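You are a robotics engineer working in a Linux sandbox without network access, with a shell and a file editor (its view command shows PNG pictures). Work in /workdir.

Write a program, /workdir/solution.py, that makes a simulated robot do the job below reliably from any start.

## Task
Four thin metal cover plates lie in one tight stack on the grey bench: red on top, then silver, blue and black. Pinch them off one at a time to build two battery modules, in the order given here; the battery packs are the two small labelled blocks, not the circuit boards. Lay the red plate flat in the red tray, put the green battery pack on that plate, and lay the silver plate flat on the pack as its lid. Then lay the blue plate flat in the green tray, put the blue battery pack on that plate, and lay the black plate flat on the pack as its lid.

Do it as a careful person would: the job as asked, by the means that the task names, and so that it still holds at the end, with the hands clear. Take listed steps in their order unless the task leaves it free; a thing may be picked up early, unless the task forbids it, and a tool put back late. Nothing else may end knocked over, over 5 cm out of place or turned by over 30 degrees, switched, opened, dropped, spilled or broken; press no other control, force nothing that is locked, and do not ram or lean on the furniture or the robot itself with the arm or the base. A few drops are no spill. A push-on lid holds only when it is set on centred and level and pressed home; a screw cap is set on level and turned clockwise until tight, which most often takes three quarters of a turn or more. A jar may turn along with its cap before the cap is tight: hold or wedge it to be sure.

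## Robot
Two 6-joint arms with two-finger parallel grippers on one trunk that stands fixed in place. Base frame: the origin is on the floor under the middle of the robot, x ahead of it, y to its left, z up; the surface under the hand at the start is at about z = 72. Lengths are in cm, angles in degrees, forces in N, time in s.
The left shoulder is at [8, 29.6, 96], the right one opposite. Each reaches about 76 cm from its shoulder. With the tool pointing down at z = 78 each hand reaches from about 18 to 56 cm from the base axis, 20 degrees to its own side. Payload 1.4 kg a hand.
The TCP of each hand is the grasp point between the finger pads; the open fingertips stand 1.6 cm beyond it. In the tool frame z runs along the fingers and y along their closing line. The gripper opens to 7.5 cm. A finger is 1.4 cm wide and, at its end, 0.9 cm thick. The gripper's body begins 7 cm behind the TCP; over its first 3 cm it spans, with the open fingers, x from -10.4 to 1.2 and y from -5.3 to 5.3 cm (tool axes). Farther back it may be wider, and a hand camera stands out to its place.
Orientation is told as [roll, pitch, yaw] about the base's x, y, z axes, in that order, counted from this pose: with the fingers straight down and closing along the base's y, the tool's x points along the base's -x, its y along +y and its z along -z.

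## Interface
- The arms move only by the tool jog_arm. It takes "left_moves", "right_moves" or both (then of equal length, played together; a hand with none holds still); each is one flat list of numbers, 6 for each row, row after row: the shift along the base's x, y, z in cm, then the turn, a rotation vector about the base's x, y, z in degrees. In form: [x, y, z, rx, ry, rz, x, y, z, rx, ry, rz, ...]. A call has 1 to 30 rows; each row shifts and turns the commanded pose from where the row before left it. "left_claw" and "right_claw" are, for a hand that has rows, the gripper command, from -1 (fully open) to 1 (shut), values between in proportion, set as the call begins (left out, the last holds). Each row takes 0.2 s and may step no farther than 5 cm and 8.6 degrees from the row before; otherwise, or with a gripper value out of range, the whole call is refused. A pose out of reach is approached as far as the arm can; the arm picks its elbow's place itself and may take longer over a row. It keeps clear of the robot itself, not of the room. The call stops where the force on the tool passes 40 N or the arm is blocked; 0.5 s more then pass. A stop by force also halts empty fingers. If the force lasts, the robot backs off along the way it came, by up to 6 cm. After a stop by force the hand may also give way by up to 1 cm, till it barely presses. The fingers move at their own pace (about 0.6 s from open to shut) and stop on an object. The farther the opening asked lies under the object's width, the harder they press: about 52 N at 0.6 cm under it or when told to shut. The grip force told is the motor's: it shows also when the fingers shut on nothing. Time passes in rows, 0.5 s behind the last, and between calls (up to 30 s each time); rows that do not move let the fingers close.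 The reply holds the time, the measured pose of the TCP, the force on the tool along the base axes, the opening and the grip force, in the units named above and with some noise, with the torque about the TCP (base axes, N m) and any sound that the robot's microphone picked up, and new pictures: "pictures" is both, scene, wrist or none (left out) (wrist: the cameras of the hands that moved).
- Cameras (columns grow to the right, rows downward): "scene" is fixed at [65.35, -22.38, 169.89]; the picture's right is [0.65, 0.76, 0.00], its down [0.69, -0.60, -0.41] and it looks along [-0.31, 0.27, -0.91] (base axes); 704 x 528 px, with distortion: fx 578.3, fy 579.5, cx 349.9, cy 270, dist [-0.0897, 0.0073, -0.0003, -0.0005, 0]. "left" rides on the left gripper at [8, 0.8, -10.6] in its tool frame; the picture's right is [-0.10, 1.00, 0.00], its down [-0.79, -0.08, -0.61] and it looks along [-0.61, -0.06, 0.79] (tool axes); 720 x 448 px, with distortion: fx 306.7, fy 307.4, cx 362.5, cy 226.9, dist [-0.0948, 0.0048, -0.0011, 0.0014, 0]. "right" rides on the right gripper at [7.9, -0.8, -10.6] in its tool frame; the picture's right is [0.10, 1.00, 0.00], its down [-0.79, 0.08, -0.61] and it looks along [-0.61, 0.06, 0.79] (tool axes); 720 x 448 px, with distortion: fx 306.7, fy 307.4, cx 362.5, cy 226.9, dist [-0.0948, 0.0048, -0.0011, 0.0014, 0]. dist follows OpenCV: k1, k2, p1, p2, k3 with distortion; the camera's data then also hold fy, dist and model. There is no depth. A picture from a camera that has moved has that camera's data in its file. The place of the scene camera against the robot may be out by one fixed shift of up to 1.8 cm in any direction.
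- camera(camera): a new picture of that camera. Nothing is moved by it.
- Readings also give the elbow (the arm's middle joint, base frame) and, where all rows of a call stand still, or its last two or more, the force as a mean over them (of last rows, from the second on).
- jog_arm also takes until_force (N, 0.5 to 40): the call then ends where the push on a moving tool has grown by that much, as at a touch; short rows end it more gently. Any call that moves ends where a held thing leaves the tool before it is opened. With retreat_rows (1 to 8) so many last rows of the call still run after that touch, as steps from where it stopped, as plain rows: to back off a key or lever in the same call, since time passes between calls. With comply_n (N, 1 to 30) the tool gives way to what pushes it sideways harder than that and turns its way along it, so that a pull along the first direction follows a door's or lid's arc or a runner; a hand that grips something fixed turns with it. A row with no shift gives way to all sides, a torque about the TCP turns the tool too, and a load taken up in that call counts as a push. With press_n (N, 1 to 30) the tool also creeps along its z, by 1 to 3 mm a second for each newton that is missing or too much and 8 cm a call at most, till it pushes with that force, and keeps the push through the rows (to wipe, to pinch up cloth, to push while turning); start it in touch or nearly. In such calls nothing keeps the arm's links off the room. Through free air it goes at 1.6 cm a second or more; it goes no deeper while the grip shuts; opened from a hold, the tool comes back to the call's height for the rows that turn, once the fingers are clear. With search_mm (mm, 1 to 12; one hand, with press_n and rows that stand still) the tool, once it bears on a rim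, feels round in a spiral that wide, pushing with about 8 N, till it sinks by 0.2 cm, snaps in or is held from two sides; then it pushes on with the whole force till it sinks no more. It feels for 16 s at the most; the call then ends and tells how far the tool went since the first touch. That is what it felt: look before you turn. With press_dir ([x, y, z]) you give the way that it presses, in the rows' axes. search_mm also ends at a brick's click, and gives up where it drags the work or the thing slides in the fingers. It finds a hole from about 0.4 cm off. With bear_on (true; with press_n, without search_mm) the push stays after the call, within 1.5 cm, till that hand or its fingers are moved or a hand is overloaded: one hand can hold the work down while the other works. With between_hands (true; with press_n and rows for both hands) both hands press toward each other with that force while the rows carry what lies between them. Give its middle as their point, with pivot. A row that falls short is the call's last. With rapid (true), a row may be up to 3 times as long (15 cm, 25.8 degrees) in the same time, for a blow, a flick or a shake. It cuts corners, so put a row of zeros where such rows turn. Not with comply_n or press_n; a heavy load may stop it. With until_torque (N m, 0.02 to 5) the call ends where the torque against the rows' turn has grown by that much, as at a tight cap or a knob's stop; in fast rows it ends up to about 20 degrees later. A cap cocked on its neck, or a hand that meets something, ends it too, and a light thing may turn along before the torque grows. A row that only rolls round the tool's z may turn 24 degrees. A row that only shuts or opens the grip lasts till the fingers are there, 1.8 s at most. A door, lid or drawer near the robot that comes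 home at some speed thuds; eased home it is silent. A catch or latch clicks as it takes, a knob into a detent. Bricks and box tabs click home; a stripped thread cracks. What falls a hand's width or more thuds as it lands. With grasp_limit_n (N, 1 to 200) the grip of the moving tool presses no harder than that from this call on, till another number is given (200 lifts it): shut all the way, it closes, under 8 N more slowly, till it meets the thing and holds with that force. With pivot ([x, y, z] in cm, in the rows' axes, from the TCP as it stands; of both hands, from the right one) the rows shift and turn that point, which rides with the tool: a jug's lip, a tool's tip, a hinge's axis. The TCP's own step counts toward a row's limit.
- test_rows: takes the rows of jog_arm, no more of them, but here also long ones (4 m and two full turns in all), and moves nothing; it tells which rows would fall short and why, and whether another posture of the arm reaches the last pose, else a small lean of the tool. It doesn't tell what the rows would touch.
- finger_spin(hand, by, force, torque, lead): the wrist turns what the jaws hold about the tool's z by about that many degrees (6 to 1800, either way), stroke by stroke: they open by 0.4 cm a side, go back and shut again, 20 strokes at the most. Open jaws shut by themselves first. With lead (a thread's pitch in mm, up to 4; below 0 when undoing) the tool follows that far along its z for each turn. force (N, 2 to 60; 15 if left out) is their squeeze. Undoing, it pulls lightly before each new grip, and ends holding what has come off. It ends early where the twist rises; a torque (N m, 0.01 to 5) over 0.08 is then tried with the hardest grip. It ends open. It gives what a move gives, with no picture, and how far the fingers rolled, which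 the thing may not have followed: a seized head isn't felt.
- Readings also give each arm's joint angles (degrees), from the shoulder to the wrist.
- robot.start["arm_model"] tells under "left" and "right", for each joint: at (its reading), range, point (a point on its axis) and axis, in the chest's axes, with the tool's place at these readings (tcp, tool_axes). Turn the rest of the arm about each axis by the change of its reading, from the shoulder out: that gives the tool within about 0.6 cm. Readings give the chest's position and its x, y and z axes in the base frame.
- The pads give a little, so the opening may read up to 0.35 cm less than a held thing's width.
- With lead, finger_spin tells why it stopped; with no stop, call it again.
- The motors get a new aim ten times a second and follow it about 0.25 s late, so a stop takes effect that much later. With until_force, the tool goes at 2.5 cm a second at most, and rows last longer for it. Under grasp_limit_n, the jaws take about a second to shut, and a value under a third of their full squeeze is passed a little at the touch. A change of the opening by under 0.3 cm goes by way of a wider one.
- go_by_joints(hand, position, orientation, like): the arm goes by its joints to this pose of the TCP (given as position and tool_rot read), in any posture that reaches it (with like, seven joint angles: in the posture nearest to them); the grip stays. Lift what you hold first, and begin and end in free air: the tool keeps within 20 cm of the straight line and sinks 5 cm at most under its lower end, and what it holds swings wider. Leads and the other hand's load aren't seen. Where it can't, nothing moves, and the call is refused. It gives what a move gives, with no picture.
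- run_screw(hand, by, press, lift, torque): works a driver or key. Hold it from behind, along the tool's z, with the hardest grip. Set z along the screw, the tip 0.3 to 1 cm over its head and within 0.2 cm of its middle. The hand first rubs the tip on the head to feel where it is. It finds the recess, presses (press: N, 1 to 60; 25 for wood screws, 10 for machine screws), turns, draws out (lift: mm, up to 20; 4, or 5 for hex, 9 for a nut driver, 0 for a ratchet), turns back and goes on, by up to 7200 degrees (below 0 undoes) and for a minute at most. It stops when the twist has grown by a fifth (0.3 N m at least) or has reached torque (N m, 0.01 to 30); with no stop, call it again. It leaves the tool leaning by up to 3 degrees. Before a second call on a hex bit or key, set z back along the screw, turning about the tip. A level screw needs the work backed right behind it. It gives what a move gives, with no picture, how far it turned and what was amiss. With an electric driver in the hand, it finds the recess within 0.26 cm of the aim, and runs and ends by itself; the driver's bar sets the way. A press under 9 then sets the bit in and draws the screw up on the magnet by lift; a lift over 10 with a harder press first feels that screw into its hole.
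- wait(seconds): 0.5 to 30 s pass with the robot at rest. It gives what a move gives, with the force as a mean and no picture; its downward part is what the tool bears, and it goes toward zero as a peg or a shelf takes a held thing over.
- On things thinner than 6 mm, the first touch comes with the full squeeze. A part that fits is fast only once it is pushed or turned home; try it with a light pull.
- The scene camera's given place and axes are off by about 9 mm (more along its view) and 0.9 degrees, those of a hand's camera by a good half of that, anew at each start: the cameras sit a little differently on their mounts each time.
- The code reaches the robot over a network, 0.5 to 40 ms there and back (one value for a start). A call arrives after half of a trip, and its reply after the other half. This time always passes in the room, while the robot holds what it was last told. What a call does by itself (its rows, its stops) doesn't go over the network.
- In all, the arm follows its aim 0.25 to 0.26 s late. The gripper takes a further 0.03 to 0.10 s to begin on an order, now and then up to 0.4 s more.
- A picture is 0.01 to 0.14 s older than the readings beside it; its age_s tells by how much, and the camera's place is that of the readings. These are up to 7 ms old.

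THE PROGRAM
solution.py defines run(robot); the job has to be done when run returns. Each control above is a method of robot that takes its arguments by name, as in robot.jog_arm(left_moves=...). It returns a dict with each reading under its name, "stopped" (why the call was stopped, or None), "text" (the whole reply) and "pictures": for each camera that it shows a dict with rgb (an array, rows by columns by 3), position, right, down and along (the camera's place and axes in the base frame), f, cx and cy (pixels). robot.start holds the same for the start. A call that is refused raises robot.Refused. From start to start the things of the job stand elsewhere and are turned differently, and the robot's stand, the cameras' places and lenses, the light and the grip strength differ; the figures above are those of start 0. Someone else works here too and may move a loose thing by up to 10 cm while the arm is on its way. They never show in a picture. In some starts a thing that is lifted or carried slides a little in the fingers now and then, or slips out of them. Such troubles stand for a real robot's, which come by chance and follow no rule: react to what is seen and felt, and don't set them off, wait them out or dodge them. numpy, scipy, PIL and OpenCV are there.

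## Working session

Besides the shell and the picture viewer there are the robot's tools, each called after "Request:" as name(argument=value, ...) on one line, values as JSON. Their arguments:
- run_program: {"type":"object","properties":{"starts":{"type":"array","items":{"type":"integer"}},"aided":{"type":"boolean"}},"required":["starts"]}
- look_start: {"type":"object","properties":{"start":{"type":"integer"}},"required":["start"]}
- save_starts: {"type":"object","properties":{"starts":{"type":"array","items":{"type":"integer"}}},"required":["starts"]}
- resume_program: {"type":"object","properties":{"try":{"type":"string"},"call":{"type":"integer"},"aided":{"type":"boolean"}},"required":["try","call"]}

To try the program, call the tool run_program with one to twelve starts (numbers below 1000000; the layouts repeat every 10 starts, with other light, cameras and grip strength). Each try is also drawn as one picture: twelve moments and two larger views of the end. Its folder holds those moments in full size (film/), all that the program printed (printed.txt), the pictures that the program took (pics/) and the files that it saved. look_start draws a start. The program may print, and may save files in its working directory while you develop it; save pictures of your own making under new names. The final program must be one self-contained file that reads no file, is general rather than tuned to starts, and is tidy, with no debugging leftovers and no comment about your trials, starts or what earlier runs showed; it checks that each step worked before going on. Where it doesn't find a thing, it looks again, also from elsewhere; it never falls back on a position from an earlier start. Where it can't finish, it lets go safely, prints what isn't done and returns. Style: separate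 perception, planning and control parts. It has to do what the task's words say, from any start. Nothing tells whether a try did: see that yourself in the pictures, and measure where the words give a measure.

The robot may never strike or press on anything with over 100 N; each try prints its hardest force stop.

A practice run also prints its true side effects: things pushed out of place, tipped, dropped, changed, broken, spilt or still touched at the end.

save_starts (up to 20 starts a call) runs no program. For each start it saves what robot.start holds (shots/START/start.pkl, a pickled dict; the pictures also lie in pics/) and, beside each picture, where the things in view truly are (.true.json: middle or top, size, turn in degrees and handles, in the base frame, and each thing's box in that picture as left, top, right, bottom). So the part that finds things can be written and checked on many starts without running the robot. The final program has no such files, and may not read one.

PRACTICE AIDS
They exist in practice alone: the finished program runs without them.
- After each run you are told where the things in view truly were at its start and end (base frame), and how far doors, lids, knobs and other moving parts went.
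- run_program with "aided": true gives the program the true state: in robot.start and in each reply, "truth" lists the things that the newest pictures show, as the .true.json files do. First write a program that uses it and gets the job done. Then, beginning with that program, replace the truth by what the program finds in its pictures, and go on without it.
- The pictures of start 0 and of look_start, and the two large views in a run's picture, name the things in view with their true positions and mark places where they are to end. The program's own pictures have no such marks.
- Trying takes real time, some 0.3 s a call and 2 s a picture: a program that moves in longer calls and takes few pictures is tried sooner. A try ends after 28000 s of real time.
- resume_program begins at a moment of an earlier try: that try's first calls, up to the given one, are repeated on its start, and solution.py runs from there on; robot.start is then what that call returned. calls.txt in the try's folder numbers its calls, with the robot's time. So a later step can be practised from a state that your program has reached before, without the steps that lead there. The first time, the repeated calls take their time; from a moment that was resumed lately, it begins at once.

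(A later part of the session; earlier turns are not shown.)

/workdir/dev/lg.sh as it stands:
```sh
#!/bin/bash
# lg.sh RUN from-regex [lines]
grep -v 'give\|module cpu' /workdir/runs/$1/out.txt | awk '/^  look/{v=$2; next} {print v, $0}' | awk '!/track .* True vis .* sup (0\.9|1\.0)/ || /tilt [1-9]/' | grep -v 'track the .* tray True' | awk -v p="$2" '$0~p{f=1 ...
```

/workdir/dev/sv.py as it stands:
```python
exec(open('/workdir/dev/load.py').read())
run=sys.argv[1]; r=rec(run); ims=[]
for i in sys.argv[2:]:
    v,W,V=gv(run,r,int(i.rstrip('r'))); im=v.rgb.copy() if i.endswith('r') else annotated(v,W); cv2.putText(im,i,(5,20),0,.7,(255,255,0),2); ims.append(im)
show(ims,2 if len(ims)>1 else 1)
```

```bash
cd /workdir && cat src/30_outlines.py src/40_calibration.py
```

```text
# ---------------------------------------------------------------------------
# Perception: finding a thing in a picture and fitting its outline
# ---------------------------------------------------------------------------

def ring(length, width, radius, height, middle=(0.0, 0.0)):
    """Corners of a level rectangle with rounded corners."""
    angles = np.radians(np.linspace(0, 90, 4) + np.arange(0, 360, 90)[:, None])
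    x = np.array([[1], [-1], [-1], [1]]) * (length / 2 - radius) + radius * np.cos(angles)
    y = np.array([[1], [1], [-1], [-1]]) * (width / 2 - radius) + radius * np.sin(angles)
    return np.c_[x.ravel() + middle[0], y.ravel() + middle[1], np.full(x.size, height)]


class Profiles:
    """Colours along lines that cross an outline from within, in steps of half a pixel."""

    PADDING = 5

    def __init__(self, view, pixels, normals, reach):
        steps = np.arange(-2 * (reach + self.PADDING), 2 * (reach + self.PADDING) + 1) / 2
        self.colours = view.colours(pixels[:, None] + normals[:, None] * steps[:, None])
        self.offsets = self.at(steps[None], 0)[0]

    def at(self, values, shift):
        """For each place on the lines, the value that many pixels farther out."""
        first = int(2 * (self.PADDING + shift))
        return values[:, first:values.shape[1] - 4 * self.PADDING + first]

    def drop(self, values):
        return self.at(values, -1) - self.at(values, 1)


def colour_edge(profiles, colour):
    """Strength of the edge at which a colour ends, and where such an edge is plausible."""
    values, pure = chroma(profiles.colours, colour), purity(profiles.colours, colour)
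    plausible = (profiles.at(pure, -3) > 1) & (profiles.at(values, 3) < 0.35 * profiles.at(values, -3))
    return profiles.drop(values), plausible & (profiles.drop(values) > 0.025)


def body_edge(profiles, colour):
    """The same, but without a say where the colour goes on beyond the outline."""
    strength, plausible = colour_edge(profiles, colour)
    goes_on = (purity(profiles.colours, colour) > 1).mean(1) > 0.8
    return np.where(goes_on[:, None] & ~plausible.any(1, keepdims=True), np.nan, strength), plausible


def label_edge(profiles, colour):
    """The same for the edge of a dark label or seam on a coloured ground."""
    values, pure = chroma(profiles.colours, colour), purity(profiles.colours, colour)
    plausible = (profiles.at(pure, 2) > 1) & (profiles.at(values, -2) < 0.5 * profiles.at(values, 2))
    return -profiles.drop(values), plausible & (profiles.drop(values) < -0.02)


def face_edge(profiles, colour):
    """The same for the first sharp change, of whatever colour, at which a plate's smooth face ends."""
    colours = sum(np.roll(profiles.colours, shift, 0) for shift in (-1, 0, 1)) / 3
    change = np.linalg.norm(np.roll(colours, -2, 1) - np.roll(colours, 2, 1), axis=2)
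    step, roughness = profiles.at(change, 0), np.maximum(profiles.at(change, -3), profiles.at(change, -4))
    plausible = (profiles.at(purity(colours, colour), -3) > 1) & (step > 2 * roughness + 0.04)
    return step, plausible & (step >= profiles.at(change, -0.5)) & (step >= profiles.at(change, 0.5))


@dataclass(frozen=True, eq=False)
class Shape:
    """A kind of thing: the convex contours that show, the turns that change its look, and how wide
    the fingers open for it."""

    name: str
    size: tuple
    contours: tuple
    opening: float = FULL_OPENING
    turns: tuple = (0,)

    @property
    def body(self):
        length, width, height = self.size
        return np.vstack([ring(length, width, 0.05, 0.0), ring(length, width, 0.05, height)])

    def lowest_corner(self, pose):
        corners = pose @ self.body
        return corners[corners[:, 2].argmin()]

    def footprint(self, margin=0.0, spacing=0.3):
        """A grid of points on the underside."""
        xs, ys = (np.linspace(-extent / 2 - margin, extent / 2 + margin, int(extent / spacing) + 2)
                  for extent in self.size[:2])
        return np.array(list(product(xs, ys, [0.0])))


TRAY = Shape("tray", (20.0, 13.0, 2.5),
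             ((np.vstack([ring(19.67, 12.67, 0.9, 0.0), ring(20.0, 13.0, 1.0, 2.2)]), colour_edge),))
PACK = Shape("pack", (7.0, 3.8, 2.2),
             ((np.vstack([ring(6.9, 3.7, 0.3, 0.65), ring(6.9, 3.7, 0.3, 2.05)]), body_edge),
              (ring(4.35, 2.8, 0.02, 2.2, (0.6, 0)), label_edge)), opening=6.4, turns=(0, 180))
PACK_ON_SIDE = Shape("pack", (7.0, 2.2, 3.8),
                     ((ring(6.7, 1.5, 0.2, 3.75, (0, 0.27)), body_edge),
                      (ring(6.0, 0.4, 0.02, 3.8, (0, -0.68)), label_edge)), opening=4.4, turns=(0, 180))
PLATE = Shape("plate", (8.0, 5.0, 0.2), ((ring(7.7, 4.75, 0.05, 0.2), face_edge),), opening=6.2)
GREY_RIM = 0.16


def outline(view, pose, corners, spacing=3.0):
    """Evenly spaced points on the outline of a convex solid: in its own axes, as pixels, and normals."""
    local = view.pose.inverse @ pose @ corners
    if local[:, 2].min() < 1:
        return np.zeros((0, 3)), np.zeros((0, 2)), np.zeros((0, 2))
    flat = local[:, :2] / local[:, 2:]
    first = cv2.convexHull(flat.astype(np.float32), returnPoints=False)[:, 0]
    last = np.roll(first, -1)
    ends = np.r_[0, np.cumsum(np.linalg.norm(flat[first] - flat[last], axis=1))]
    count = int(np.clip(ends[-1] * view.focal[0] / spacing, 40, 200))
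    along = np.interp((np.arange(count) + 0.5) / count * ends[-1], ends, np.arange(len(ends)))
    first, last, share = first[along.astype(int)], last[along.astype(int)], along % 1
    share = share * local[first, 2] / (share * local[first, 2] + (1 - share) * local[last, 2])
    runs = corners[last] - corners[first]
    points = corners[first] + share[:, None] * runs
    pixels = view.project(pose @ points)
    tangents = view.project(pose @ (points + 1e-3 * runs)) - pixels
    tangents /= np.linalg.norm(tangents, axis=1, keepdims=True) + 1e-12
    return points, pixels, np.c_[tangents[:, 1], -tangents[:, 0]]


def find_edges(view, pixels, normals, cue, colour, reach):
    """How far out along each normal the edge lies (not a number if nowhere), and which are in view."""
    profiles = Profiles(view, pixels, normals, reach)
    strength, plausible = cue(profiles, colour)
    score = np.where(plausible, np.sqrt(np.abs(strength)), 0) * np.exp(-0.5 * (profiles.offsets / reach) ** 2)
    rows = np.arange(len(pixels))
    best = np.clip(np.nan_to_num(score).argmax(1), 1, len(profiles.offsets) - 2)
    before, peak, after = (strength[rows, best + step] for step in (-1, 0, 1))
    fraction = np.clip(0.5 * (after - before) / np.maximum(2 * peak - before - after, 1e-6), -1, 1)
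    offsets = np.where(score[rows, best] > 0, profiles.offsets[best] + fraction / 2, np.nan)
    return offsets, np.isfinite(strength[:, np.abs(profiles.offsets) <= 2]).all(1)


def share_in_view(view, shape, pose):
    """The share of a thing's outline that nothing would hide."""
    pixels = outline(view, pose, shape.contours[0][0])[1]
    return np.isfinite(view.colours(pixels[None])[0, :, 0]).mean() if len(pixels) else 0.0


@dataclass
class Sighting:
    """A fitted outline. For a twist t of the pose, |matrix @ t - misfit| tells how ill it would fit."""

    pose: Pose
    in_camera: Pose
    matrix: np.ndarray
    misfit: np.ndarray
    visible: float
    support: float
    surprise: float


def fit_outline(view, shape, colour, guess, covariance, sigmas=2):
    """Moves a guessed pose, as far as its covariance allows, until the contours lie on the edges.
    The edge of a grey face may show on either side of the plate's bare rim."""
    prior = np.linalg.inv(covariance)
    twist, ceiling = np.zeros(6), 45
    rim = GREY_RIM * view.focal[0] / np.linalg.norm(guess.p - view.pose.p) if colour in GREYS else 0.0
    for _ in range(8):
        pose = guess @ Pose.of_twist(twist)
        slopes, offsets, visible = [], [], []
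        for corners, cue in shape.contours:
            points, pixels, normals = outline(view, pose, corners)
            if not len(points):
                return None
            moved = [view.project(pose @ Pose.of_twist(step) @ points) for step in 0.01 * np.eye(6)]
            slopes.append(np.einsum("knc,nc->nk", (moved - pixels) / 0.01, normals))
            spread = np.sqrt(np.median(np.einsum("nk,kl,nl->n", slopes[-1], covariance, slopes[-1])))
            reach = int(np.clip(sigmas * spread, 3, ceiling))
            found, seen = find_edges(view, pixels + rim / 2 * normals, normals, cue, colour, reach + int(rim / 2))
            offsets.append(found)
            visible.append(seen)
        slopes, offsets, visible = np.vstack(slopes), np.concatenate(offsets), np.concatenate(visible)
        found = np.isfinite(offsets)
        if found.sum() < 12:
            return None
        slopes, offsets, step = slopes[found], offsets[found], np.zeros(6)
        scale = max(0.5, reach / 4)
        for _ in range(5):
            on_rim = np.clip(offsets - slopes @ step, -rim / 2, rim / 2) * 0.85
            weights = 24 / len(found) / (scale ** 2 + (offsets - on_rim - slopes @ step) ** 2)
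            step = np.linalg.solve(slopes.T * weights @ slopes + prior,
                                   slopes.T * weights @ (offsets - on_rim) - prior @ twist)
        twist += step
        ceiling = max(3, int(0.62 * reach))
    pose, misfit = guess @ Pose.of_twist(twist), offsets - on_rim - slopes @ step
    blur_bias = np.r_[np.sqrt(weights), 1 / (0.4 + rim / 2)]
    system = np.vstack([np.c_[slopes, misfit] * np.sqrt(weights)[:, None], np.zeros(7)])
    reduced = np.linalg.qr(np.c_[blur_bias, system], mode="r")[1:7, 1:]
    support = np.count_nonzero((np.abs(misfit) < 1.3) & visible[found]) / max(visible.sum(), 1)
    return Sighting(pose, view.pose.inverse @ pose, reduced[:, :6], reduced[:, 6],
                    visible.mean(), support, twist @ prior @ twist)


def box(x, y, length, width):
    return (np.abs(x) < length / 2) & (np.abs(y) < width / 2)


def patterns(shape, x, y):
    """Weights, over a top view of the shape, for its colour, for edges along y, and for any edge."""
    length, width, _ = shape.size
    inside = box(x, y, length - 0.5, width - 0.5)
    around = box(x, y, length + 2.4, width + 2.4) & ~box(x, y, length + 0.8, width + 0.8)
    parts = [[(0.6, inside), (-0.4, around)]]
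    if shape is PACK:
        parts = [[(0.45, inside & ~box(x, y, 4.6, 3.0)), (-0.3, box(x, y, 3.4, 2.4)), (-0.25, around)]]
    if shape is PLATE:
        ends = box(np.abs(x) - length / 2 + 0.1, y, 0.5, width - 0.8)
        sides = box(x, np.abs(y) - width / 2 + 0.1, length - 0.8, 0.5)
        face = box(x, y, length - 1.6, width - 1.6)
        parts = [[(0.4, inside), (-0.1, around)], [(0.3, ends), (-0.3, sides)], [(-0.3, face)]]
    return [sum(weight * region / region.sum() for weight, region in part).astype(np.float32) for part in parts]


def edge_map(colours):
    """Sharp edges as complex numbers of a size up to 1, whose angle is twice that of the edge's normal."""
    smooth = cv2.GaussianBlur(colours, (3, 3), 0)
    gradients = cv2.Sobel(smooth, -1, 1, 0) + 1j * cv2.Sobel(smooth, -1, 0, 1)
    squares = np.nan_to_num((gradients ** 2).sum(2) / 64)
    squares = cv2.blur(squares.real, (5, 5)) + 1j * cv2.blur(squares.imag, (5, 5))
    return squares / (np.abs(squares) + 0.035 ** 2)


def search(view, shape, colour, height, area, count):
    """Scores and poses at which a level thing at that height is likeliest to be, within an area."""
    cell = 0.5 if shape is TRAY else 0.24
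    half = int((np.hypot(*shape.size[:2]) / 2 + 2) / cell)
    grid = level_grid(area + [-half * cell, half * cell], cell / 2, height + 0.8 * shape.size[2])
    colours = view.colours(view.project(grid))
    match = np.nan_to_num(np.clip(2 * (purity(colours, colour) - 1), -1, 1))[::2, ::2]
    edges = edge_map(colours)[::2, ::2]
    u, v = np.meshgrid(*[np.arange(-half, half + 1) * cell] * 2)
    yaws, scores = np.arange(0, 180, 7.5), []
    for turn in np.exp(-1j * np.radians(yaws)):
        local = (u + 1j * v) * turn
        features = match, (edges * turn ** 2).real, np.abs(edges)
        scores.append(sum(cv2.filter2D(feature.astype(np.float32), -1, weights)
                          for feature, weights in zip(features, patterns(shape, local.real, local.imag))))
    scores, grid = np.array(scores)[:, half:-half, half:-half], grid[::2, ::2][half:-half, half:-half]
    found = []
    for _ in range(count):
        yaw, row, column = best = np.unravel_index(scores.argmax(), scores.shape)
        if scores[best] > 0.25:
            found.append((scores[best], Pose.level(*grid[row, column, :2], height, yaws[yaw])))
        scores[:, np.linalg.norm(grid - grid[row, column], axis=2) < 0.5 * shape.size[1]] = 0
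    return found


# ---------------------------------------------------------------------------
# Perception: calibrating the arms and cameras from the fitted outlines
# ---------------------------------------------------------------------------

class Unknowns:
    """A block of errors to be estimated, with the covariance that they have beforehand."""

    def __init__(self, covariance):
        self.covariance, self.information = covariance, np.linalg.inv(covariance)
        self.errors = np.zeros(len(covariance))
        self.index = None


class Landmark(Unknowns):
    """The pose of a thing for as long as it stays put."""

    def __init__(self, anchor, covariance):
        super().__init__(covariance)
        self.anchor = anchor

    @property
    def pose(self):
        return self.anchor @ Pose.of_twist(self.errors)


class SceneCameraModel(Unknowns):
    def __init__(self, picture):
        super().__init__(np.diag([1.0, 1.0, 1.0, 0.8, 0.8, 0.8]) ** 2)
        self.nominal = reported_pose(picture)

    def camera(self, _joints):
        """The camera's pose, and the twist that each error gives it."""
        return self.nominal @ Pose.of_twist(self.errors), twist_axes(self.nominal.R)


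class ArmModel(Unknowns):
    """Where a hand and its camera truly are: the joints are offset and sag, the mounts are off."""

    JOINTS, STAND, MOUNT = slice(0, 9), slice(9, 15), slice(15, 21)

    def __init__(self, start, side):
        offsets, sag = [1.0, 1.5, 1.5, 4.0, 1.5, 3.0], [0.6, 0.6, 0.6]
        stand, mount = [2.0, 1.0, 1.0, 1.2, 1.2, 1.2], [0.3, 0.3, 0.3, 0.35, 0.35, 0.35]
        super().__init__(np.diag(offsets + sag + stand + mount) ** 2)
        self.chain = Chain(start, side)
        self.shoulder = Pose(self.chain.points[0])
        self.nominal_mount = self.chain.read_hand(start).inverse @ reported_pose(start["pictures"][side])

    @property
    def stand(self):
        return self.shoulder @ Pose.of_twist(self.errors[self.STAND]) @ self.shoulder.inverse

    @property
    def mount(self):
        return self.nominal_mount @ Pose.of_twist(self.errors[self.MOUNT])

    def deflection(self, joints):
        """Maps the joints' errors to the angles by which the joints stand off their readings."""
        levers = self.chain.forward(joints)[1][2]
        return np.c_[np.eye(6), np.diag(levers)[:, 1:4]]

    def hand(self, joints):
        return self.stand @ self.chain.forward(joints + self.deflection(joints) @ self.errors[self.JOINTS])[0]

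    def camera(self, joints):
        """The camera's pose, and the twist that each error gives it."""
        deflection, stand = self.deflection(joints), self.stand
        hand, jacobian = self.chain.forward(joints + deflection @ self.errors[self.JOINTS])
        hand = stand @ hand
        camera = hand @ self.mount
        by_joints = twist_transfer(camera.p - hand.p) @ twist_axes(stand.R) @ jacobian @ deflection
        return camera, np.c_[by_joints, twist_transfer(camera.p - self.shoulder.p), twist_axes(camera.R)]

    def joints_for(self, hand):
        """The joint readings at which the hand is truly there; None if the arm is too short."""
        angles = self.chain.inverse(self.stand.inverse @ hand)
        if angles is None:
            return None
        unsagged = angles - self.errors[:6]
        return angles - self.deflection(unsagged) @ self.errors[self.JOINTS]


@dataclass
class Observation:
    model: Unknowns
    joints: np.ndarray
    landmark: Landmark
    in_camera: Pose
    matrix: np.ndarray
    misfit: np.ndarray


class Calibration:
    """A robust least-squares estimate of all camera, arm and landmark errors from all sightings."""

    PLAY = np.diag([0.06, 0.06, 0.06, 0.15, 0.15, 0.15]) ** 2

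    def __init__(self, start):
        self.blocks, self.observations, self.covariance = [], [], np.zeros((0, 0))
        self.models = {side: self.include(ArmModel(start, side)) for side in SIDES}
        self.models["scene"] = self.include(SceneCameraModel(start["pictures"]["scene"]))

    def include(self, block):
        block.index = len(self.covariance) + np.arange(len(block.errors))
        self.blocks.append(block)
        self.covariance = block_diag(self.covariance, block.covariance)
        return block

    def place(self, view):
        """Gives a view the present estimate of its camera's pose."""
        model = self.models[view.camera]
        view.pose, jacobian = model.camera(view.joints)
        view.doubt = jacobian @ self.covariance[np.ix_(model.index, model.index)] @ jacobian.T + self.PLAY

    @staticmethod
    def leverage(camera, pose):
        """Maps a twist of the camera to the twist by which a thing seems to move."""
        return -twist_axes(pose.R.T) @ twist_transfer(pose.p - camera.p)

    def linearise(self, model, joints, landmark):
        """The landmark's pose in the camera's axes, its change with the errors, and their indices."""
        camera, jacobian = model.camera(joints)
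        pose = landmark.pose
        slopes = np.c_[self.leverage(camera, pose) @ jacobian, np.eye(6)]
        return camera.inverse @ pose, slopes, np.r_[model.index, landmark.index]

    def doubt(self, view, landmark):
        """Covariance of the pose in which the landmark should show in this view."""
        _, slopes, index = self.linearise(self.models[view.camera], view.joints, landmark)
        leverage = self.leverage(view.pose, landmark.pose)
        return slopes @ self.covariance[np.ix_(index, index)] @ slopes.T + leverage @ self.PLAY @ leverage.T

    def fits(self, view, landmark, sighting):
        """Whether the errors that are still in doubt can account for where the landmark was sighted."""
        residual = sighting.matrix @ (sighting.pose.inverse @ landmark.pose).twist - sighting.misfit
        spread = np.eye(6) + sighting.matrix @ self.doubt(view, landmark) @ sighting.matrix.T
        return residual @ np.linalg.solve(spread, residual) < 25

    def add(self, view, landmark, sighting):
        play = sighting.matrix @ self.leverage(view.pose, sighting.pose)
        whiten = np.linalg.inv(np.linalg.cholesky(np.eye(6) + play @ self.PLAY @ play.T))
        self.observations.append(Observation(self.models[view.camera], view.joints, landmark,
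                                             sighting.in_camera, whiten @ sighting.matrix,
                                             whiten @ sighting.misfit))
        self.improve(trusted=self.observations[-1])
        self.improve()
        self.place(view)

    def improve(self, trusted=None):
        """One Gauss-Newton step in which ill-fitting observations, but for a trusted one, count little."""
        information = block_diag(*(block.information for block in self.blocks))
        gradient = information @ np.concatenate([block.errors for block in self.blocks])
        for seen in self.observations:
            in_camera, slopes, index = self.linearise(seen.model, seen.joints, seen.landmark)
            residual = seen.matrix @ (seen.in_camera.inverse @ in_camera).twist - seen.misfit
            slopes = seen.matrix @ slopes
            weight = 1 if seen is trusted else 1 / (1 + residual @ residual / 12)
            information[np.ix_(index, index)] += weight * slopes.T @ slopes
            gradient[index] += weight * slopes.T @ residual
        self.covariance = np.linalg.inv(information)
        step = self.covariance @ gradient
        for block in self.blocks:
            block.errors = block.errors - step[block.index]
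```

```bash
cd /workdir && cat src/50_world.py
```

```text
# ---------------------------------------------------------------------------
# Perception: what lies where
# ---------------------------------------------------------------------------

def area_around(points, margin):
    """The part of the bench within a margin of these points."""
    places = np.clip(np.reshape(points, (-1, 3))[:, :2], *BENCH_AREA.T)
    return np.clip([places.min(0) - margin, places.max(0) + margin], *BENCH_AREA.T).T


def overlap(first, second):
    return np.clip(first.T, *second.T).T


class Thing:
    """A tray, pack or plate. It can only lie on things of a lower layer, which were there before it."""

    def __init__(self, colour, shape, layer, stacked_on=()):
        self.colour, self.shape, self.layer, self.stacked_on = colour, shape, layer, stacked_on
        self.shapes, self.landmark, self.whereabouts, self.misses = [shape], None, BENCH_AREA, []

    def __str__(self):
        return f"the {self.colour} {self.shape.name}"

    @property
    def known(self):
        return self.whereabouts is None

    @property
    def pose(self):
        """Its origin is the middle of its underside."""
        return self.landmark.pose

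    def miss(self, view):
        """Notes that the thing does not show in this view, so that it has to be found anew."""
        self.misses.append((self.pose, view.pose.p))
        self.whereabouts = area_around(self.pose.p, 13 if self.shape is TRAY else 11)
        return Setback(f"{self} is not to be seen where it was")

    def is_hard_to_see(self, view):
        """Whether the thing has been missed from about there, and then found in the same place after all."""
        return any(pose.distance(self.pose) < 1.5 and np.linalg.norm(eye - view.pose.p) < 3
                   for pose, eye in self.misses)

    def taken_as(self, shape):
        """A stand-in for the thing lying another way up."""
        stand_in = copy(self)
        stand_in.shape = shape
        return stand_in

    def heights(self, points):
        """Height of its upper side over or under these points; that of the bench where it is not."""
        pose, (length, width, height) = self.pose, self.shape.size
        local = pose.inverse @ points
        climb = (height - local[..., 2]) / pose.R[2, 2]
        x, y, _ = np.moveaxis(local + climb[..., None] * pose.R[2], -1, 0)
        heights = np.where(box(x, y, length, width), points[..., 2] + climb, BENCH_Z)
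        return np.where(box(x, y, *TRAY_INSIDE), BENCH_Z + TRAY_FLOOR, heights) if self.shape is TRAY else heights

    def lies_over(self, other):
        points = self.pose @ self.shape.footprint(-0.3, spacing=0.8)
        return self.layer > other.layer and (other.heights(points) > BENCH_Z).any()

    def walls_between(self, eye, points):
        """Corners of those walls of this tray that stand between the eye and all of the points."""
        walls = []
        for axis, sign in product((0, 1), (-1, 1)):
            beyond = sign * (self.pose.inverse @ [eye, *points])[:, axis] - TRAY_INSIDE[axis] / 2
            if (beyond[0] * beyond[1:] < 0).all():
                wall = TRAY.body
                wall[:, axis] = sign * np.maximum(sign * wall[:, axis], TRAY_INSIDE[axis] / 2)
                walls.append(self.pose @ wall)
        return walls


def ground(points, things):
    """Height, at these points, of the bench and of these things on it."""
    return np.max([np.full(points.shape[:-1], BENCH_Z)] + [thing.heights(points) for thing in things], axis=0)


@dataclass
class Finding:
    """A pose that explains a picture, how well it does, and whether it takes a stack to lie beneath."""

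    merit: float
    pose: Pose
    sighting: Sighting
    stacked: bool


class World:
    """The things of the job as last seen, and the ground that they make for one another."""

    FLAT = np.array([20.0, 20.0, 0.03, 0.2, 0.2, 60.0])
    TILTED = np.array([20.0, 20.0, 0.07, 8.0, 8.0, 60.0])
    NEARBY = np.array([0.4, 0.4, np.inf, np.inf, np.inf, 4.0])
    SLOPES = np.array(list(product(np.arange(-5, 6) * 0.15, repeat=2)))
    NUDGES = [Pose(attitude(heading) @ [1.3, 0, 0]).turned(turn)
              for heading, turn in product(range(0, 360, 60), (-10, 10))]

    def __init__(self, start):
        self.calibration = Calibration(start)
        self.trays = {colour: Thing(colour, TRAY, 0) for colour in ("red", "green")}
        self.packs = {colour: Thing(colour, PACK, 1) for colour in ("green", "blue")}
        self.plates = {}
        for layer, colour in enumerate(("black", "blue", "silver", "red"), 2):
            self.plates[colour] = Thing(colour, PLATE, layer, list(self.plates.values()))
        self.things = [*self.trays.values(), *self.packs.values(), *self.plates.values()]

    @property
    def known(self):
        return [thing for thing in self.things if thing.known]

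    def load(self, thing):
        """What lies on or in the thing."""
        return [other for other in self.known if other.lies_over(thing)]

    def plate_under(self, thing):
        """The topmost plate that the thing lies close upon, if any."""
        plates = [plate for plate in self.plates.values()
                  if plate.known and thing.lies_over(plate) and thing.pose.p[2] < plate.pose.p[2] + 0.8]
        return max(plates, key=lambda plate: plate.layer, default=None)

    def beneath(self, thing):
        """All that the thing could lie on."""
        return [other for other in self.known if other.layer < thing.layer]

    def around(self, thing):
        """All that stays where it is when the thing is cleared and moved."""
        return [other for other in self.known if other is not thing and not (thing.known and other.lies_over(thing))]

    def neighbours(self, thing):
        """The packs and plates within a finger's room of the thing, and what lies on them, the topmost first."""
        points = thing.pose @ thing.shape.footprint(1.6)
        near = [other for other in self.around(thing)
                if other.shape is not TRAY and (other.heights(points) > BENCH_Z).any()]
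        return sorted(set(near).union(*map(self.load, near)) - {thing}, key=lambda other: -other.layer)

    def is_borne(self, thing, pose, play):
        """Whether the thing, at this pose, keeps out of the ground and has something under its upper half."""
        inner, outer = (pose @ thing.shape.footprint(margin) for margin in (-0.6, 0.3))
        upper = outer[outer[:, 2] > pose.p[2] - 0.05]
        gaps = [(points[:, 2] - ground(points, self.beneath(thing))).min() for points in (inner, upper)]
        return gaps[0] > -play and gaps[1] < play

    def rest(self, thing, pose, margin=-0.3):
        """How the thing comes to lie on the ground, with its middle and heading as in this pose."""
        points, slope = pose @ thing.shape.footprint(margin), np.zeros(2)
        under, grid = ground(points, self.beneath(thing)), (points - pose.p) @ attitude(pose.yaw)
        for scale in (1, 0.2, 0.04):
            slopes = slope + scale * self.SLOPES
            heights = (under - slopes @ grid[:, :2].T).max(1)
            best = np.argmin(heights + 0.15 * np.linalg.norm(slopes, axis=1))
            slope = slopes[best]
        pitch, roll = np.degrees(np.arctan([slope[0], slope[1] / np.hypot(1, slope[0])]))
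        return Pose([*pose.p[:2], heights[best]], attitude(pose.yaw, pitch, roll))

    def firm_spots(self, thing, pose):
        """Points of the thing's top, in its axes, on which a finger can press without tipping it.
        Its height tells whether its very edge is borne."""
        margin = min((-0.3, 0.2), key=lambda margin: abs(self.rest(thing, pose, margin).p[2] - pose.p[2]))
        grid = thing.shape.footprint(margin)
        points = self.rest(thing, pose, margin) @ grid
        gaps = points[:, 2] - ground(points, self.beneath(thing))
        hull = cv2.convexHull(grid[gaps < gaps.min() + 0.08, :2].astype(np.float32))
        firm = [cv2.pointPolygonTest(hull, (x, y), True) > 0.45 for x, y, _ in grid]
        return grid[firm] + [0, 0, thing.shape.size[2]]

    def in_place(self, thing, under):
        """Whether the thing lies flat within a tray, or flat and square on another thing."""
        offset = under.pose.inverse @ thing.pose
        if under.shape is TRAY:
            x, y, _ = (offset @ ring(thing.shape.size[0], thing.shape.size[1] + 1.8, 0.05, 0)).T
            placed, height = box(x, y, *TRAY_INSIDE).all(), TRAY_FLOOR
        else:
            placed = np.linalg.norm(offset.p[:2]) < 0.7 and abs(wrapped(offset.yaw, 180)) < 8
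            height = under.shape.size[2]
        return placed and offset.tilt < 3 and abs(offset.p[2] - height) < 0.17 and thing.shape is not PACK_ON_SIDE

    def leeway(self, thing, pose, nearby):
        """Covariance of a pose in which the thing lies flat, or leans with its lowest corner on the ground."""
        if pose.tilt < 3:
            return np.diag(np.minimum(self.FLAT, nearby)) ** 2
        transfer = twist_axes(pose.R.T) @ twist_transfer(pose.p - thing.shape.lowest_corner(pose))
        return transfer @ np.diag(np.minimum(self.TILTED, nearby)) ** 2 @ transfer.T

    def put(self, thing, pose, nearby=NEARBY):
        """Takes the thing to be about at this pose."""
        thing.landmark = self.calibration.include(Landmark(pose, self.leeway(thing, pose, nearby)))
        thing.whereabouts = None

    def stack_up(self, plates, pose):
        """Takes the plates to lie on one another on the bench, square beneath this pose."""
        for level, plate in enumerate(plates):
            self.put(plate, Pose.level(*pose.p[:2], BENCH_Z + level * PLATE.size[2], pose.yaw))

    def lift(self, thing):
        """Takes the thing off the ground; wherever it comes down, it is on top, and a pack may tumble."""
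        self.stack_up([plate for plate in thing.stacked_on if plate.known and thing.lies_over(plate)], thing.pose)
        thing.whereabouts = area_around(thing.pose.p, 8)
        thing.landmark, thing.stacked_on, thing.misses = None, (), []
        thing.layer = 1 + max(other.layer for other in self.things)
        thing.shapes = [PACK, PACK_ON_SIDE] if thing.shape is PACK else thing.shapes

    def unblocked(self, view, thing, pose):
        """The view without what may hide the thing at this pose."""
        solids = [other.pose @ other.shape.body for other in self.known if other.layer > thing.layer]
        if thing.shape is not TRAY and thing.shape.lowest_corner(pose)[2] < BENCH_Z + 0.9:
            uphill = pose.p - 9 * pose.R[:, 2]
            solids += [wall for tray in self.trays.values() if tray.known and tray.pose.distance(pose) < 18
                       for wall in tray.walls_between(view.pose.p, [pose.p, uphill])]
        return view.behind(solids, 2)

    def track(self, view, thing, demands=((2, 0.66), (5, 0.75))):
        """Fits the thing where it is expected; tells whether it is there, or None if that is out of view."""
        clear = self.unblocked(view, thing, thing.pose)
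        if share_in_view(clear, thing.shape, thing.pose) < 0.3:
            return None
        doubt = self.calibration.doubt(view, thing.landmark)
        for sigmas, least_support in demands:
            seen = fit_outline(clear, thing.shape, thing.colour, thing.pose, doubt, sigmas)
            if seen and seen.support > least_support and seen.surprise < 25:
                self.calibration.add(view, thing.landmark, seen)
                return True
        return False

    def fit(self, view, thing, guess, stacked):
        """Fits the thing as it could lie, on the ground or on its stack, while it looks as in the guess."""
        ray = guess.p - view.pose.p
        height = BENCH_Z + PLATE.size[2] * len(thing.stacked_on) if stacked else self.rest(thing, guess).p[2]
        start = guess.shifted(ray * (height - guess.p[2]) / ray[2])
        start = start if stacked else self.rest(thing, start)
        doubt = view.doubt_at(start) + self.leeway(thing, start, 1.5 * self.NEARBY)
        seen = fit_outline(self.unblocked(view, thing, start), thing.shape, thing.colour, start, doubt)
        if seen is None or seen.visible < 0.45:
            return None
        tilted = start.tilt >= 3
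        pose = seen.pose if tilted else Pose(seen.pose.p, start.R).turned(seen.pose.yaw - start.yaw)
        pose = pose.raised(thing.shape.lowest_corner(start)[2] - thing.shape.lowest_corner(pose)[2])
        if not stacked and not self.is_borne(thing, pose, play=0.6 if tilted else 0.15):
            return None
        for other in self.plates.values():
            alike = {other.colour, thing.colour} == set(GREYS)
            if alike and other.known and other.pose.distance(pose) < 2 and not self.load(other):
                return None
        return Finding(seen.support * seen.visible ** 0.3 + 0.05 * stacked - 0.06 * tilted, pose, seen, stacked)

    def best_fit(self, view, thing, guesses):
        ways = product(guesses, thing.shape.turns, {False, bool(thing.stacked_on)})
        findings = [self.fit(view, thing, guess.turned(turn), stacked) for guess, turn, stacked in ways]
        return max(filter(None, findings), key=lambda finding: finding.merit, default=None)

    def likeliest(self, view, thing, area):
        """The best finding, within an area of the view, of the thing lying flat or leaning."""
        levels = BENCH_Z + np.array([0.0] if thing.shape is TRAY else [0.3, 1.4, 2.6])
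        scored = [found for level in levels for found in search(view, thing.shape, thing.colour, level, area, 3)]
        heading = thing.pose.yaw if thing.landmark else 0.0
        guesses = [pose.turned(180 * round((heading - pose.yaw) / 180))
                   for _, pose in sorted(scored, key=lambda found: -found[0])]
        best = self.best_fit(view, thing, guesses)
        if thing.shape is TRAY or best and best.merit > 0.8 and best.pose.tilt < 3:
            return best
        return self.best_fit(view, thing, guesses + [guess @ nudge for guess in guesses[:3] for nudge in self.NUDGES])

    def seek(self, view, thing, area):
        """Searches an area of the view for the thing, any way up that it may be; tells whether it is found."""
        for shape in thing.shapes:
            best = self.likeliest(view, thing.taken_as(shape), area)
            if best and best.merit > (0.72 if thing.known else 0.68 if shape is PACK_ON_SIDE else 0.62):
                thing.shape = shape
                if not (shape is TRAY and thing.known and self.calibration.fits(view, thing.landmark, best.sighting)):
                    self.relocate(thing, best)
                self.calibration.add(view, thing.landmark, best.sighting)
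                return True
        return False

    def relocate(self, thing, finding):
        """Puts the thing where it was found: a tray with its contents, a plate with its stack."""
        pose = finding.pose
        if thing.shape is TRAY and thing.landmark:
            for other in self.load(thing):
                self.put(other, pose @ thing.pose.inverse @ other.pose)
        if finding.stacked and not all(plate.known and plate.pose.distance(pose) < 2.5 for plate in thing.stacked_on):
            self.stack_up(thing.stacked_on, pose)
        self.put(thing, pose, nearby=np.inf)

    def update(self, view, thing):
        """Tells whether the thing may be hidden, or shows: where it was, around there, or faintly where it was."""
        return (self.track(view, thing) is not False or self.seek(view, thing, area_around(thing.pose.p, 13))
                or self.track(view, thing, demands=[(2, 0.42)]) or thing.is_hard_to_see(view))

    def review(self, view, thing):
        """Looks for the packs and plates next to a thing, which it may have shifted, and under it."""
        near = [other for other in self.around(thing)
                if other.shape is not TRAY and other.pose.distance(thing.pose) < 10]
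        for other in sorted(near, key=lambda other: -other.layer):
            above = [plate for plate in self.known if other in plate.stacked_on]
            tracked = self.track(view, other)
            if (tracked is False or above and not tracked) and self.seek(view, other, area_around(other.pose.p, 7)):
                for plate in above:
                    if plate.pose.distance(other.pose) > 1:
                        plate.stacked_on = ()
                        self.put(plate, self.rest(plate, plate.pose))

    def watch_trays(self, view, hand):
        """Updates the trays near the hand; one that is not even faintly seen in plain view has to be found anew."""
        near = [tray for tray in self.trays.values() if tray.known and tray.pose.distance(hand) < 24]
        for tray in sorted(near, key=lambda tray: tray.pose.distance(hand)):
            area = area_around(tray.pose.p, 13)
            if self.track(view, tray) is False and not self.seek(view, tray, area) and not tray.is_hard_to_see(view):
                faint = self.likeliest(view, tray, area)
                if share_in_view(view, TRAY, tray.pose) > 0.6 and not (faint and faint.pose.distance(tray.pose) < 2):
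                    raise tray.miss(view)

    def face_shows(self, view, plate):
        """Whether what is in view of the plate's face has its colour."""
        colours = view.colours(view.project(plate.pose @ plate.shape.footprint(-0.4))[None])[0]
        colours = colours[np.isfinite(colours[:, 0])]
        return len(colours) < 10 or np.mean(purity(colours, plate.colour) > 1) > 0.3

    def clutter(self, view):
        """A test of whether the view shows, at points of the bench, anything but it and the known things."""
        clear = view.behind([thing.pose @ thing.shape.body for thing in self.known], 5)

        def cluttered(points):
            pixels = view.project(points * [1, 1, 0] + [0, 0, BENCH_Z])[None]
            if np.isnan(view.colours(pixels)).any() or points[:, 0].min() < BENCH_AREA[0, 0] + 3:
                return True
            colours = clear.colours(pixels)[0]
            colours = np.vstack([colours[np.isfinite(colours[:, 0])], np.ones(3)])
            usual = np.median(colours, axis=0).clip(0.65)
            foreign = (np.abs(colours - usual).max(1) > 0.3) | (purity(colours, "silver") < 1)
            return foreign.sum() > 0.015 * len(points)

        return cluttered
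```

```bash
cd /workdir && dev/lg.sh 047_start276 'DRAG the green pack' 50
```

```text
v74 DRAG the green pack n308 [41.32  7.8  72.58] tilt 0 to [45.15 11.01 72.4 ]
v75     track the green pack False vis 0.39 sup 0.62 sur 8 err [-0.48  0.1  -0.02] yaw -0 tilt 0/180
v75     seek the green pack  False cpu 12.6 merit 0.57 vis 0.64 at [40.31 -4.19 72.  ] 
v75     track the green pack True vis 0.39 sup 0.62 sur 8 err [-0.51  0.05 -0.02] yaw -0 tilt 0/180
v76     track the green pack False vis 0.35 sup 0.65 sur 3 err [-0.51  0.06 -0.02] yaw -0 tilt 0/180
v76     seek the green pack  False cpu 13.0 merit 0.56 vis 0.63 at [40.18 -3.96 72.  ] 
v76     track the green pack True vis 0.35 sup 0.65 sur 3 err [-0.53  0.04 -0.03] yaw -0 tilt 0/180
v76  FIND the green pack n318 [41.15 49.15  7.01 15.01]
v77     seek the green pack  False cpu 16.6 merit 0.58 vis 0.79 at [44.17 12.08 73.37] 
v78     seek the green pack  False cpu 16.8 merit 0.58 vis 0.78 at [44.11 12.   73.49] 
v79     seek the green pack  False cpu 21.0 merit 0.63 vis 0.82 at [ 56.94 -21.89  72.  ] 
v80     seek the green pack  False cpu 14.1 merit 0.58 vis 0.69 at [ 37.81 -12.65  72.4 ] 
v81     seek the green pack SIDE True cpu 13.4 merit 0.80 vis 0.83 at [44.56  7.18 72.59] err [-0.74 -3.46  0.89] yaw 88 tilt 0/177
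v82     track the green pack False  err [-0.74 -3.46  0.89] yaw 88 tilt 0/177
v82     seek the green pack  False cpu 16.1 merit 0.56 vis 0.78 at [45.17 11.19 72.4 ] 
v82     track the green pack False  err [-0.74 -3.46  0.89] yaw 88 tilt 0/177
v83     track the green pack False  err [-0.73 -3.46  0.89] yaw 88 tilt 0/177
v83     seek the green pack  False cpu 16.4 merit 0.56 vis 0.78 at [45.26 11.29 72.4 ] 
v83     track the green pack False  err [-0.73 -3.46  0.89] yaw 88 tilt 0/177
v84     track the green pack False  err [-0.74 -3.46  0.89] yaw 88 tilt 0/177
v84     seek the green pack  False cpu 14.5 merit 0.59 vis 0.71 at [42.11 -3.15 72.  ] 
v84     track the green pack False  err [-0.74 -3.46  0.89] yaw 88 tilt 0/177
v85     seek the green pack  False cpu 13.3 merit 0.59 vis 0.73 at [41.06 -3.21 72.  ] 
v86     seek the green pack  False cpu 4.1  
v87     seek the green pack  False cpu 16.0 merit 0.59 vis 0.79 at [ 51.32 -24.09  72.  ] 
v88     seek the green pack  False cpu 16.0 merit 0.61 vis 0.87 at [ 52.14 -26.89  72.  ] 
v89     seek the green pack  False cpu 10.7 merit 0.60 vis 0.69 at [45.22 -3.75 72.  ] 
v90     seek the green pack  False cpu 15.6 merit 0.54 vis 0.73 at [52.22 -2.96 72.  ] 
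v91     seek the green pack  False cpu 14.7 merit 0.55 vis 0.66 at [ 37.55 -16.47  74.53] 
v92     seek the green pack  False cpu 9.0 merit 0.61 vis 0.74 at [38.37 -3.18 72.  ] 
v93     seek the green pack  False cpu 15.8 merit 0.58 vis 0.72 at [52.24 -7.9  72.4 ] 
v94     seek the green pack  False cpu 15.8 merit 0.60 vis 0.71 at [42.57 -1.93 72.  ] 
v95     seek the green pack  False cpu 13.4 merit 0.58 vis 0.74 at [ 52.34 -26.85  72.  ] 
v96     seek the green pack  False cpu 15.5 merit 0.55 vis 0.84 at [43.77 10.91 72.4 ] 
v97     seek the green pack  False cpu 12.3 merit 0.56 vis 0.68 at [ 55.44 -17.86  74.5 ] 
v98     seek the green pack  False cpu 6.7 merit 0.27 vis 0.49 at [68.34 39.49 72.  ] 
v99     seek the green pack  False cpu 13.6 merit 0.60 vis 0.73 at [ 35.55 -16.36  74.53] 
v100     seek the green pack  False cpu 12.7 merit 0.53 vis 0.59 at [44.75 10.2  72.4 ] 
v101     seek the green pack  False cpu 13.7 merit 0.59 vis 0.73 at [52.71 -8.7  72.4 ] 
v102     seek the green pack  False cpu 8.9 merit 0.25 vis 0.90 at [68.67 39.43 72.  ] 
v103     seek the green pack  False cpu 8.3 merit 0.54 vis 0.52 at [ 34.8  -16.25  72.  ] 
v104     seek the green pack  False cpu 3.5  
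v105     seek the green pack  False cpu 17.2 merit 0.60 vis 0.72 at [52.65 -8.71 72.4 ] 
v106     seek the green pack  False cpu 8.0 merit 0.20 vis 0.78 at [75.6  47.89 72.  ] 
v107     seek the green pack  False cpu 15.2 merit 0.61 vis 0.83 at [ 52.38 -29.89  72.  ] 
v108     seek the green pack  False cpu 15.1 merit 0.63 vis 0.83 at [ 54.26 -30.47  72.  ] 
v109     seek the green pack  False cpu 3.5  
v110     seek the green pack  False cpu 4.5  
v111     seek the green pack  False cpu 14.1 merit 0.57 vis 0.75 at [ 51.01 -27.88  72.  ] 
v112     seek the green pack  False cpu 17.5 merit 0.59 vis 0.86 at [ 52.8  -29.63  72.  ] 
```

```bash
cd /workdir && python dev/sv.py 047_start276 74 76 77r 78r 81r 82r
```

```text
(no output)
```

View /workdir/pics/a.png

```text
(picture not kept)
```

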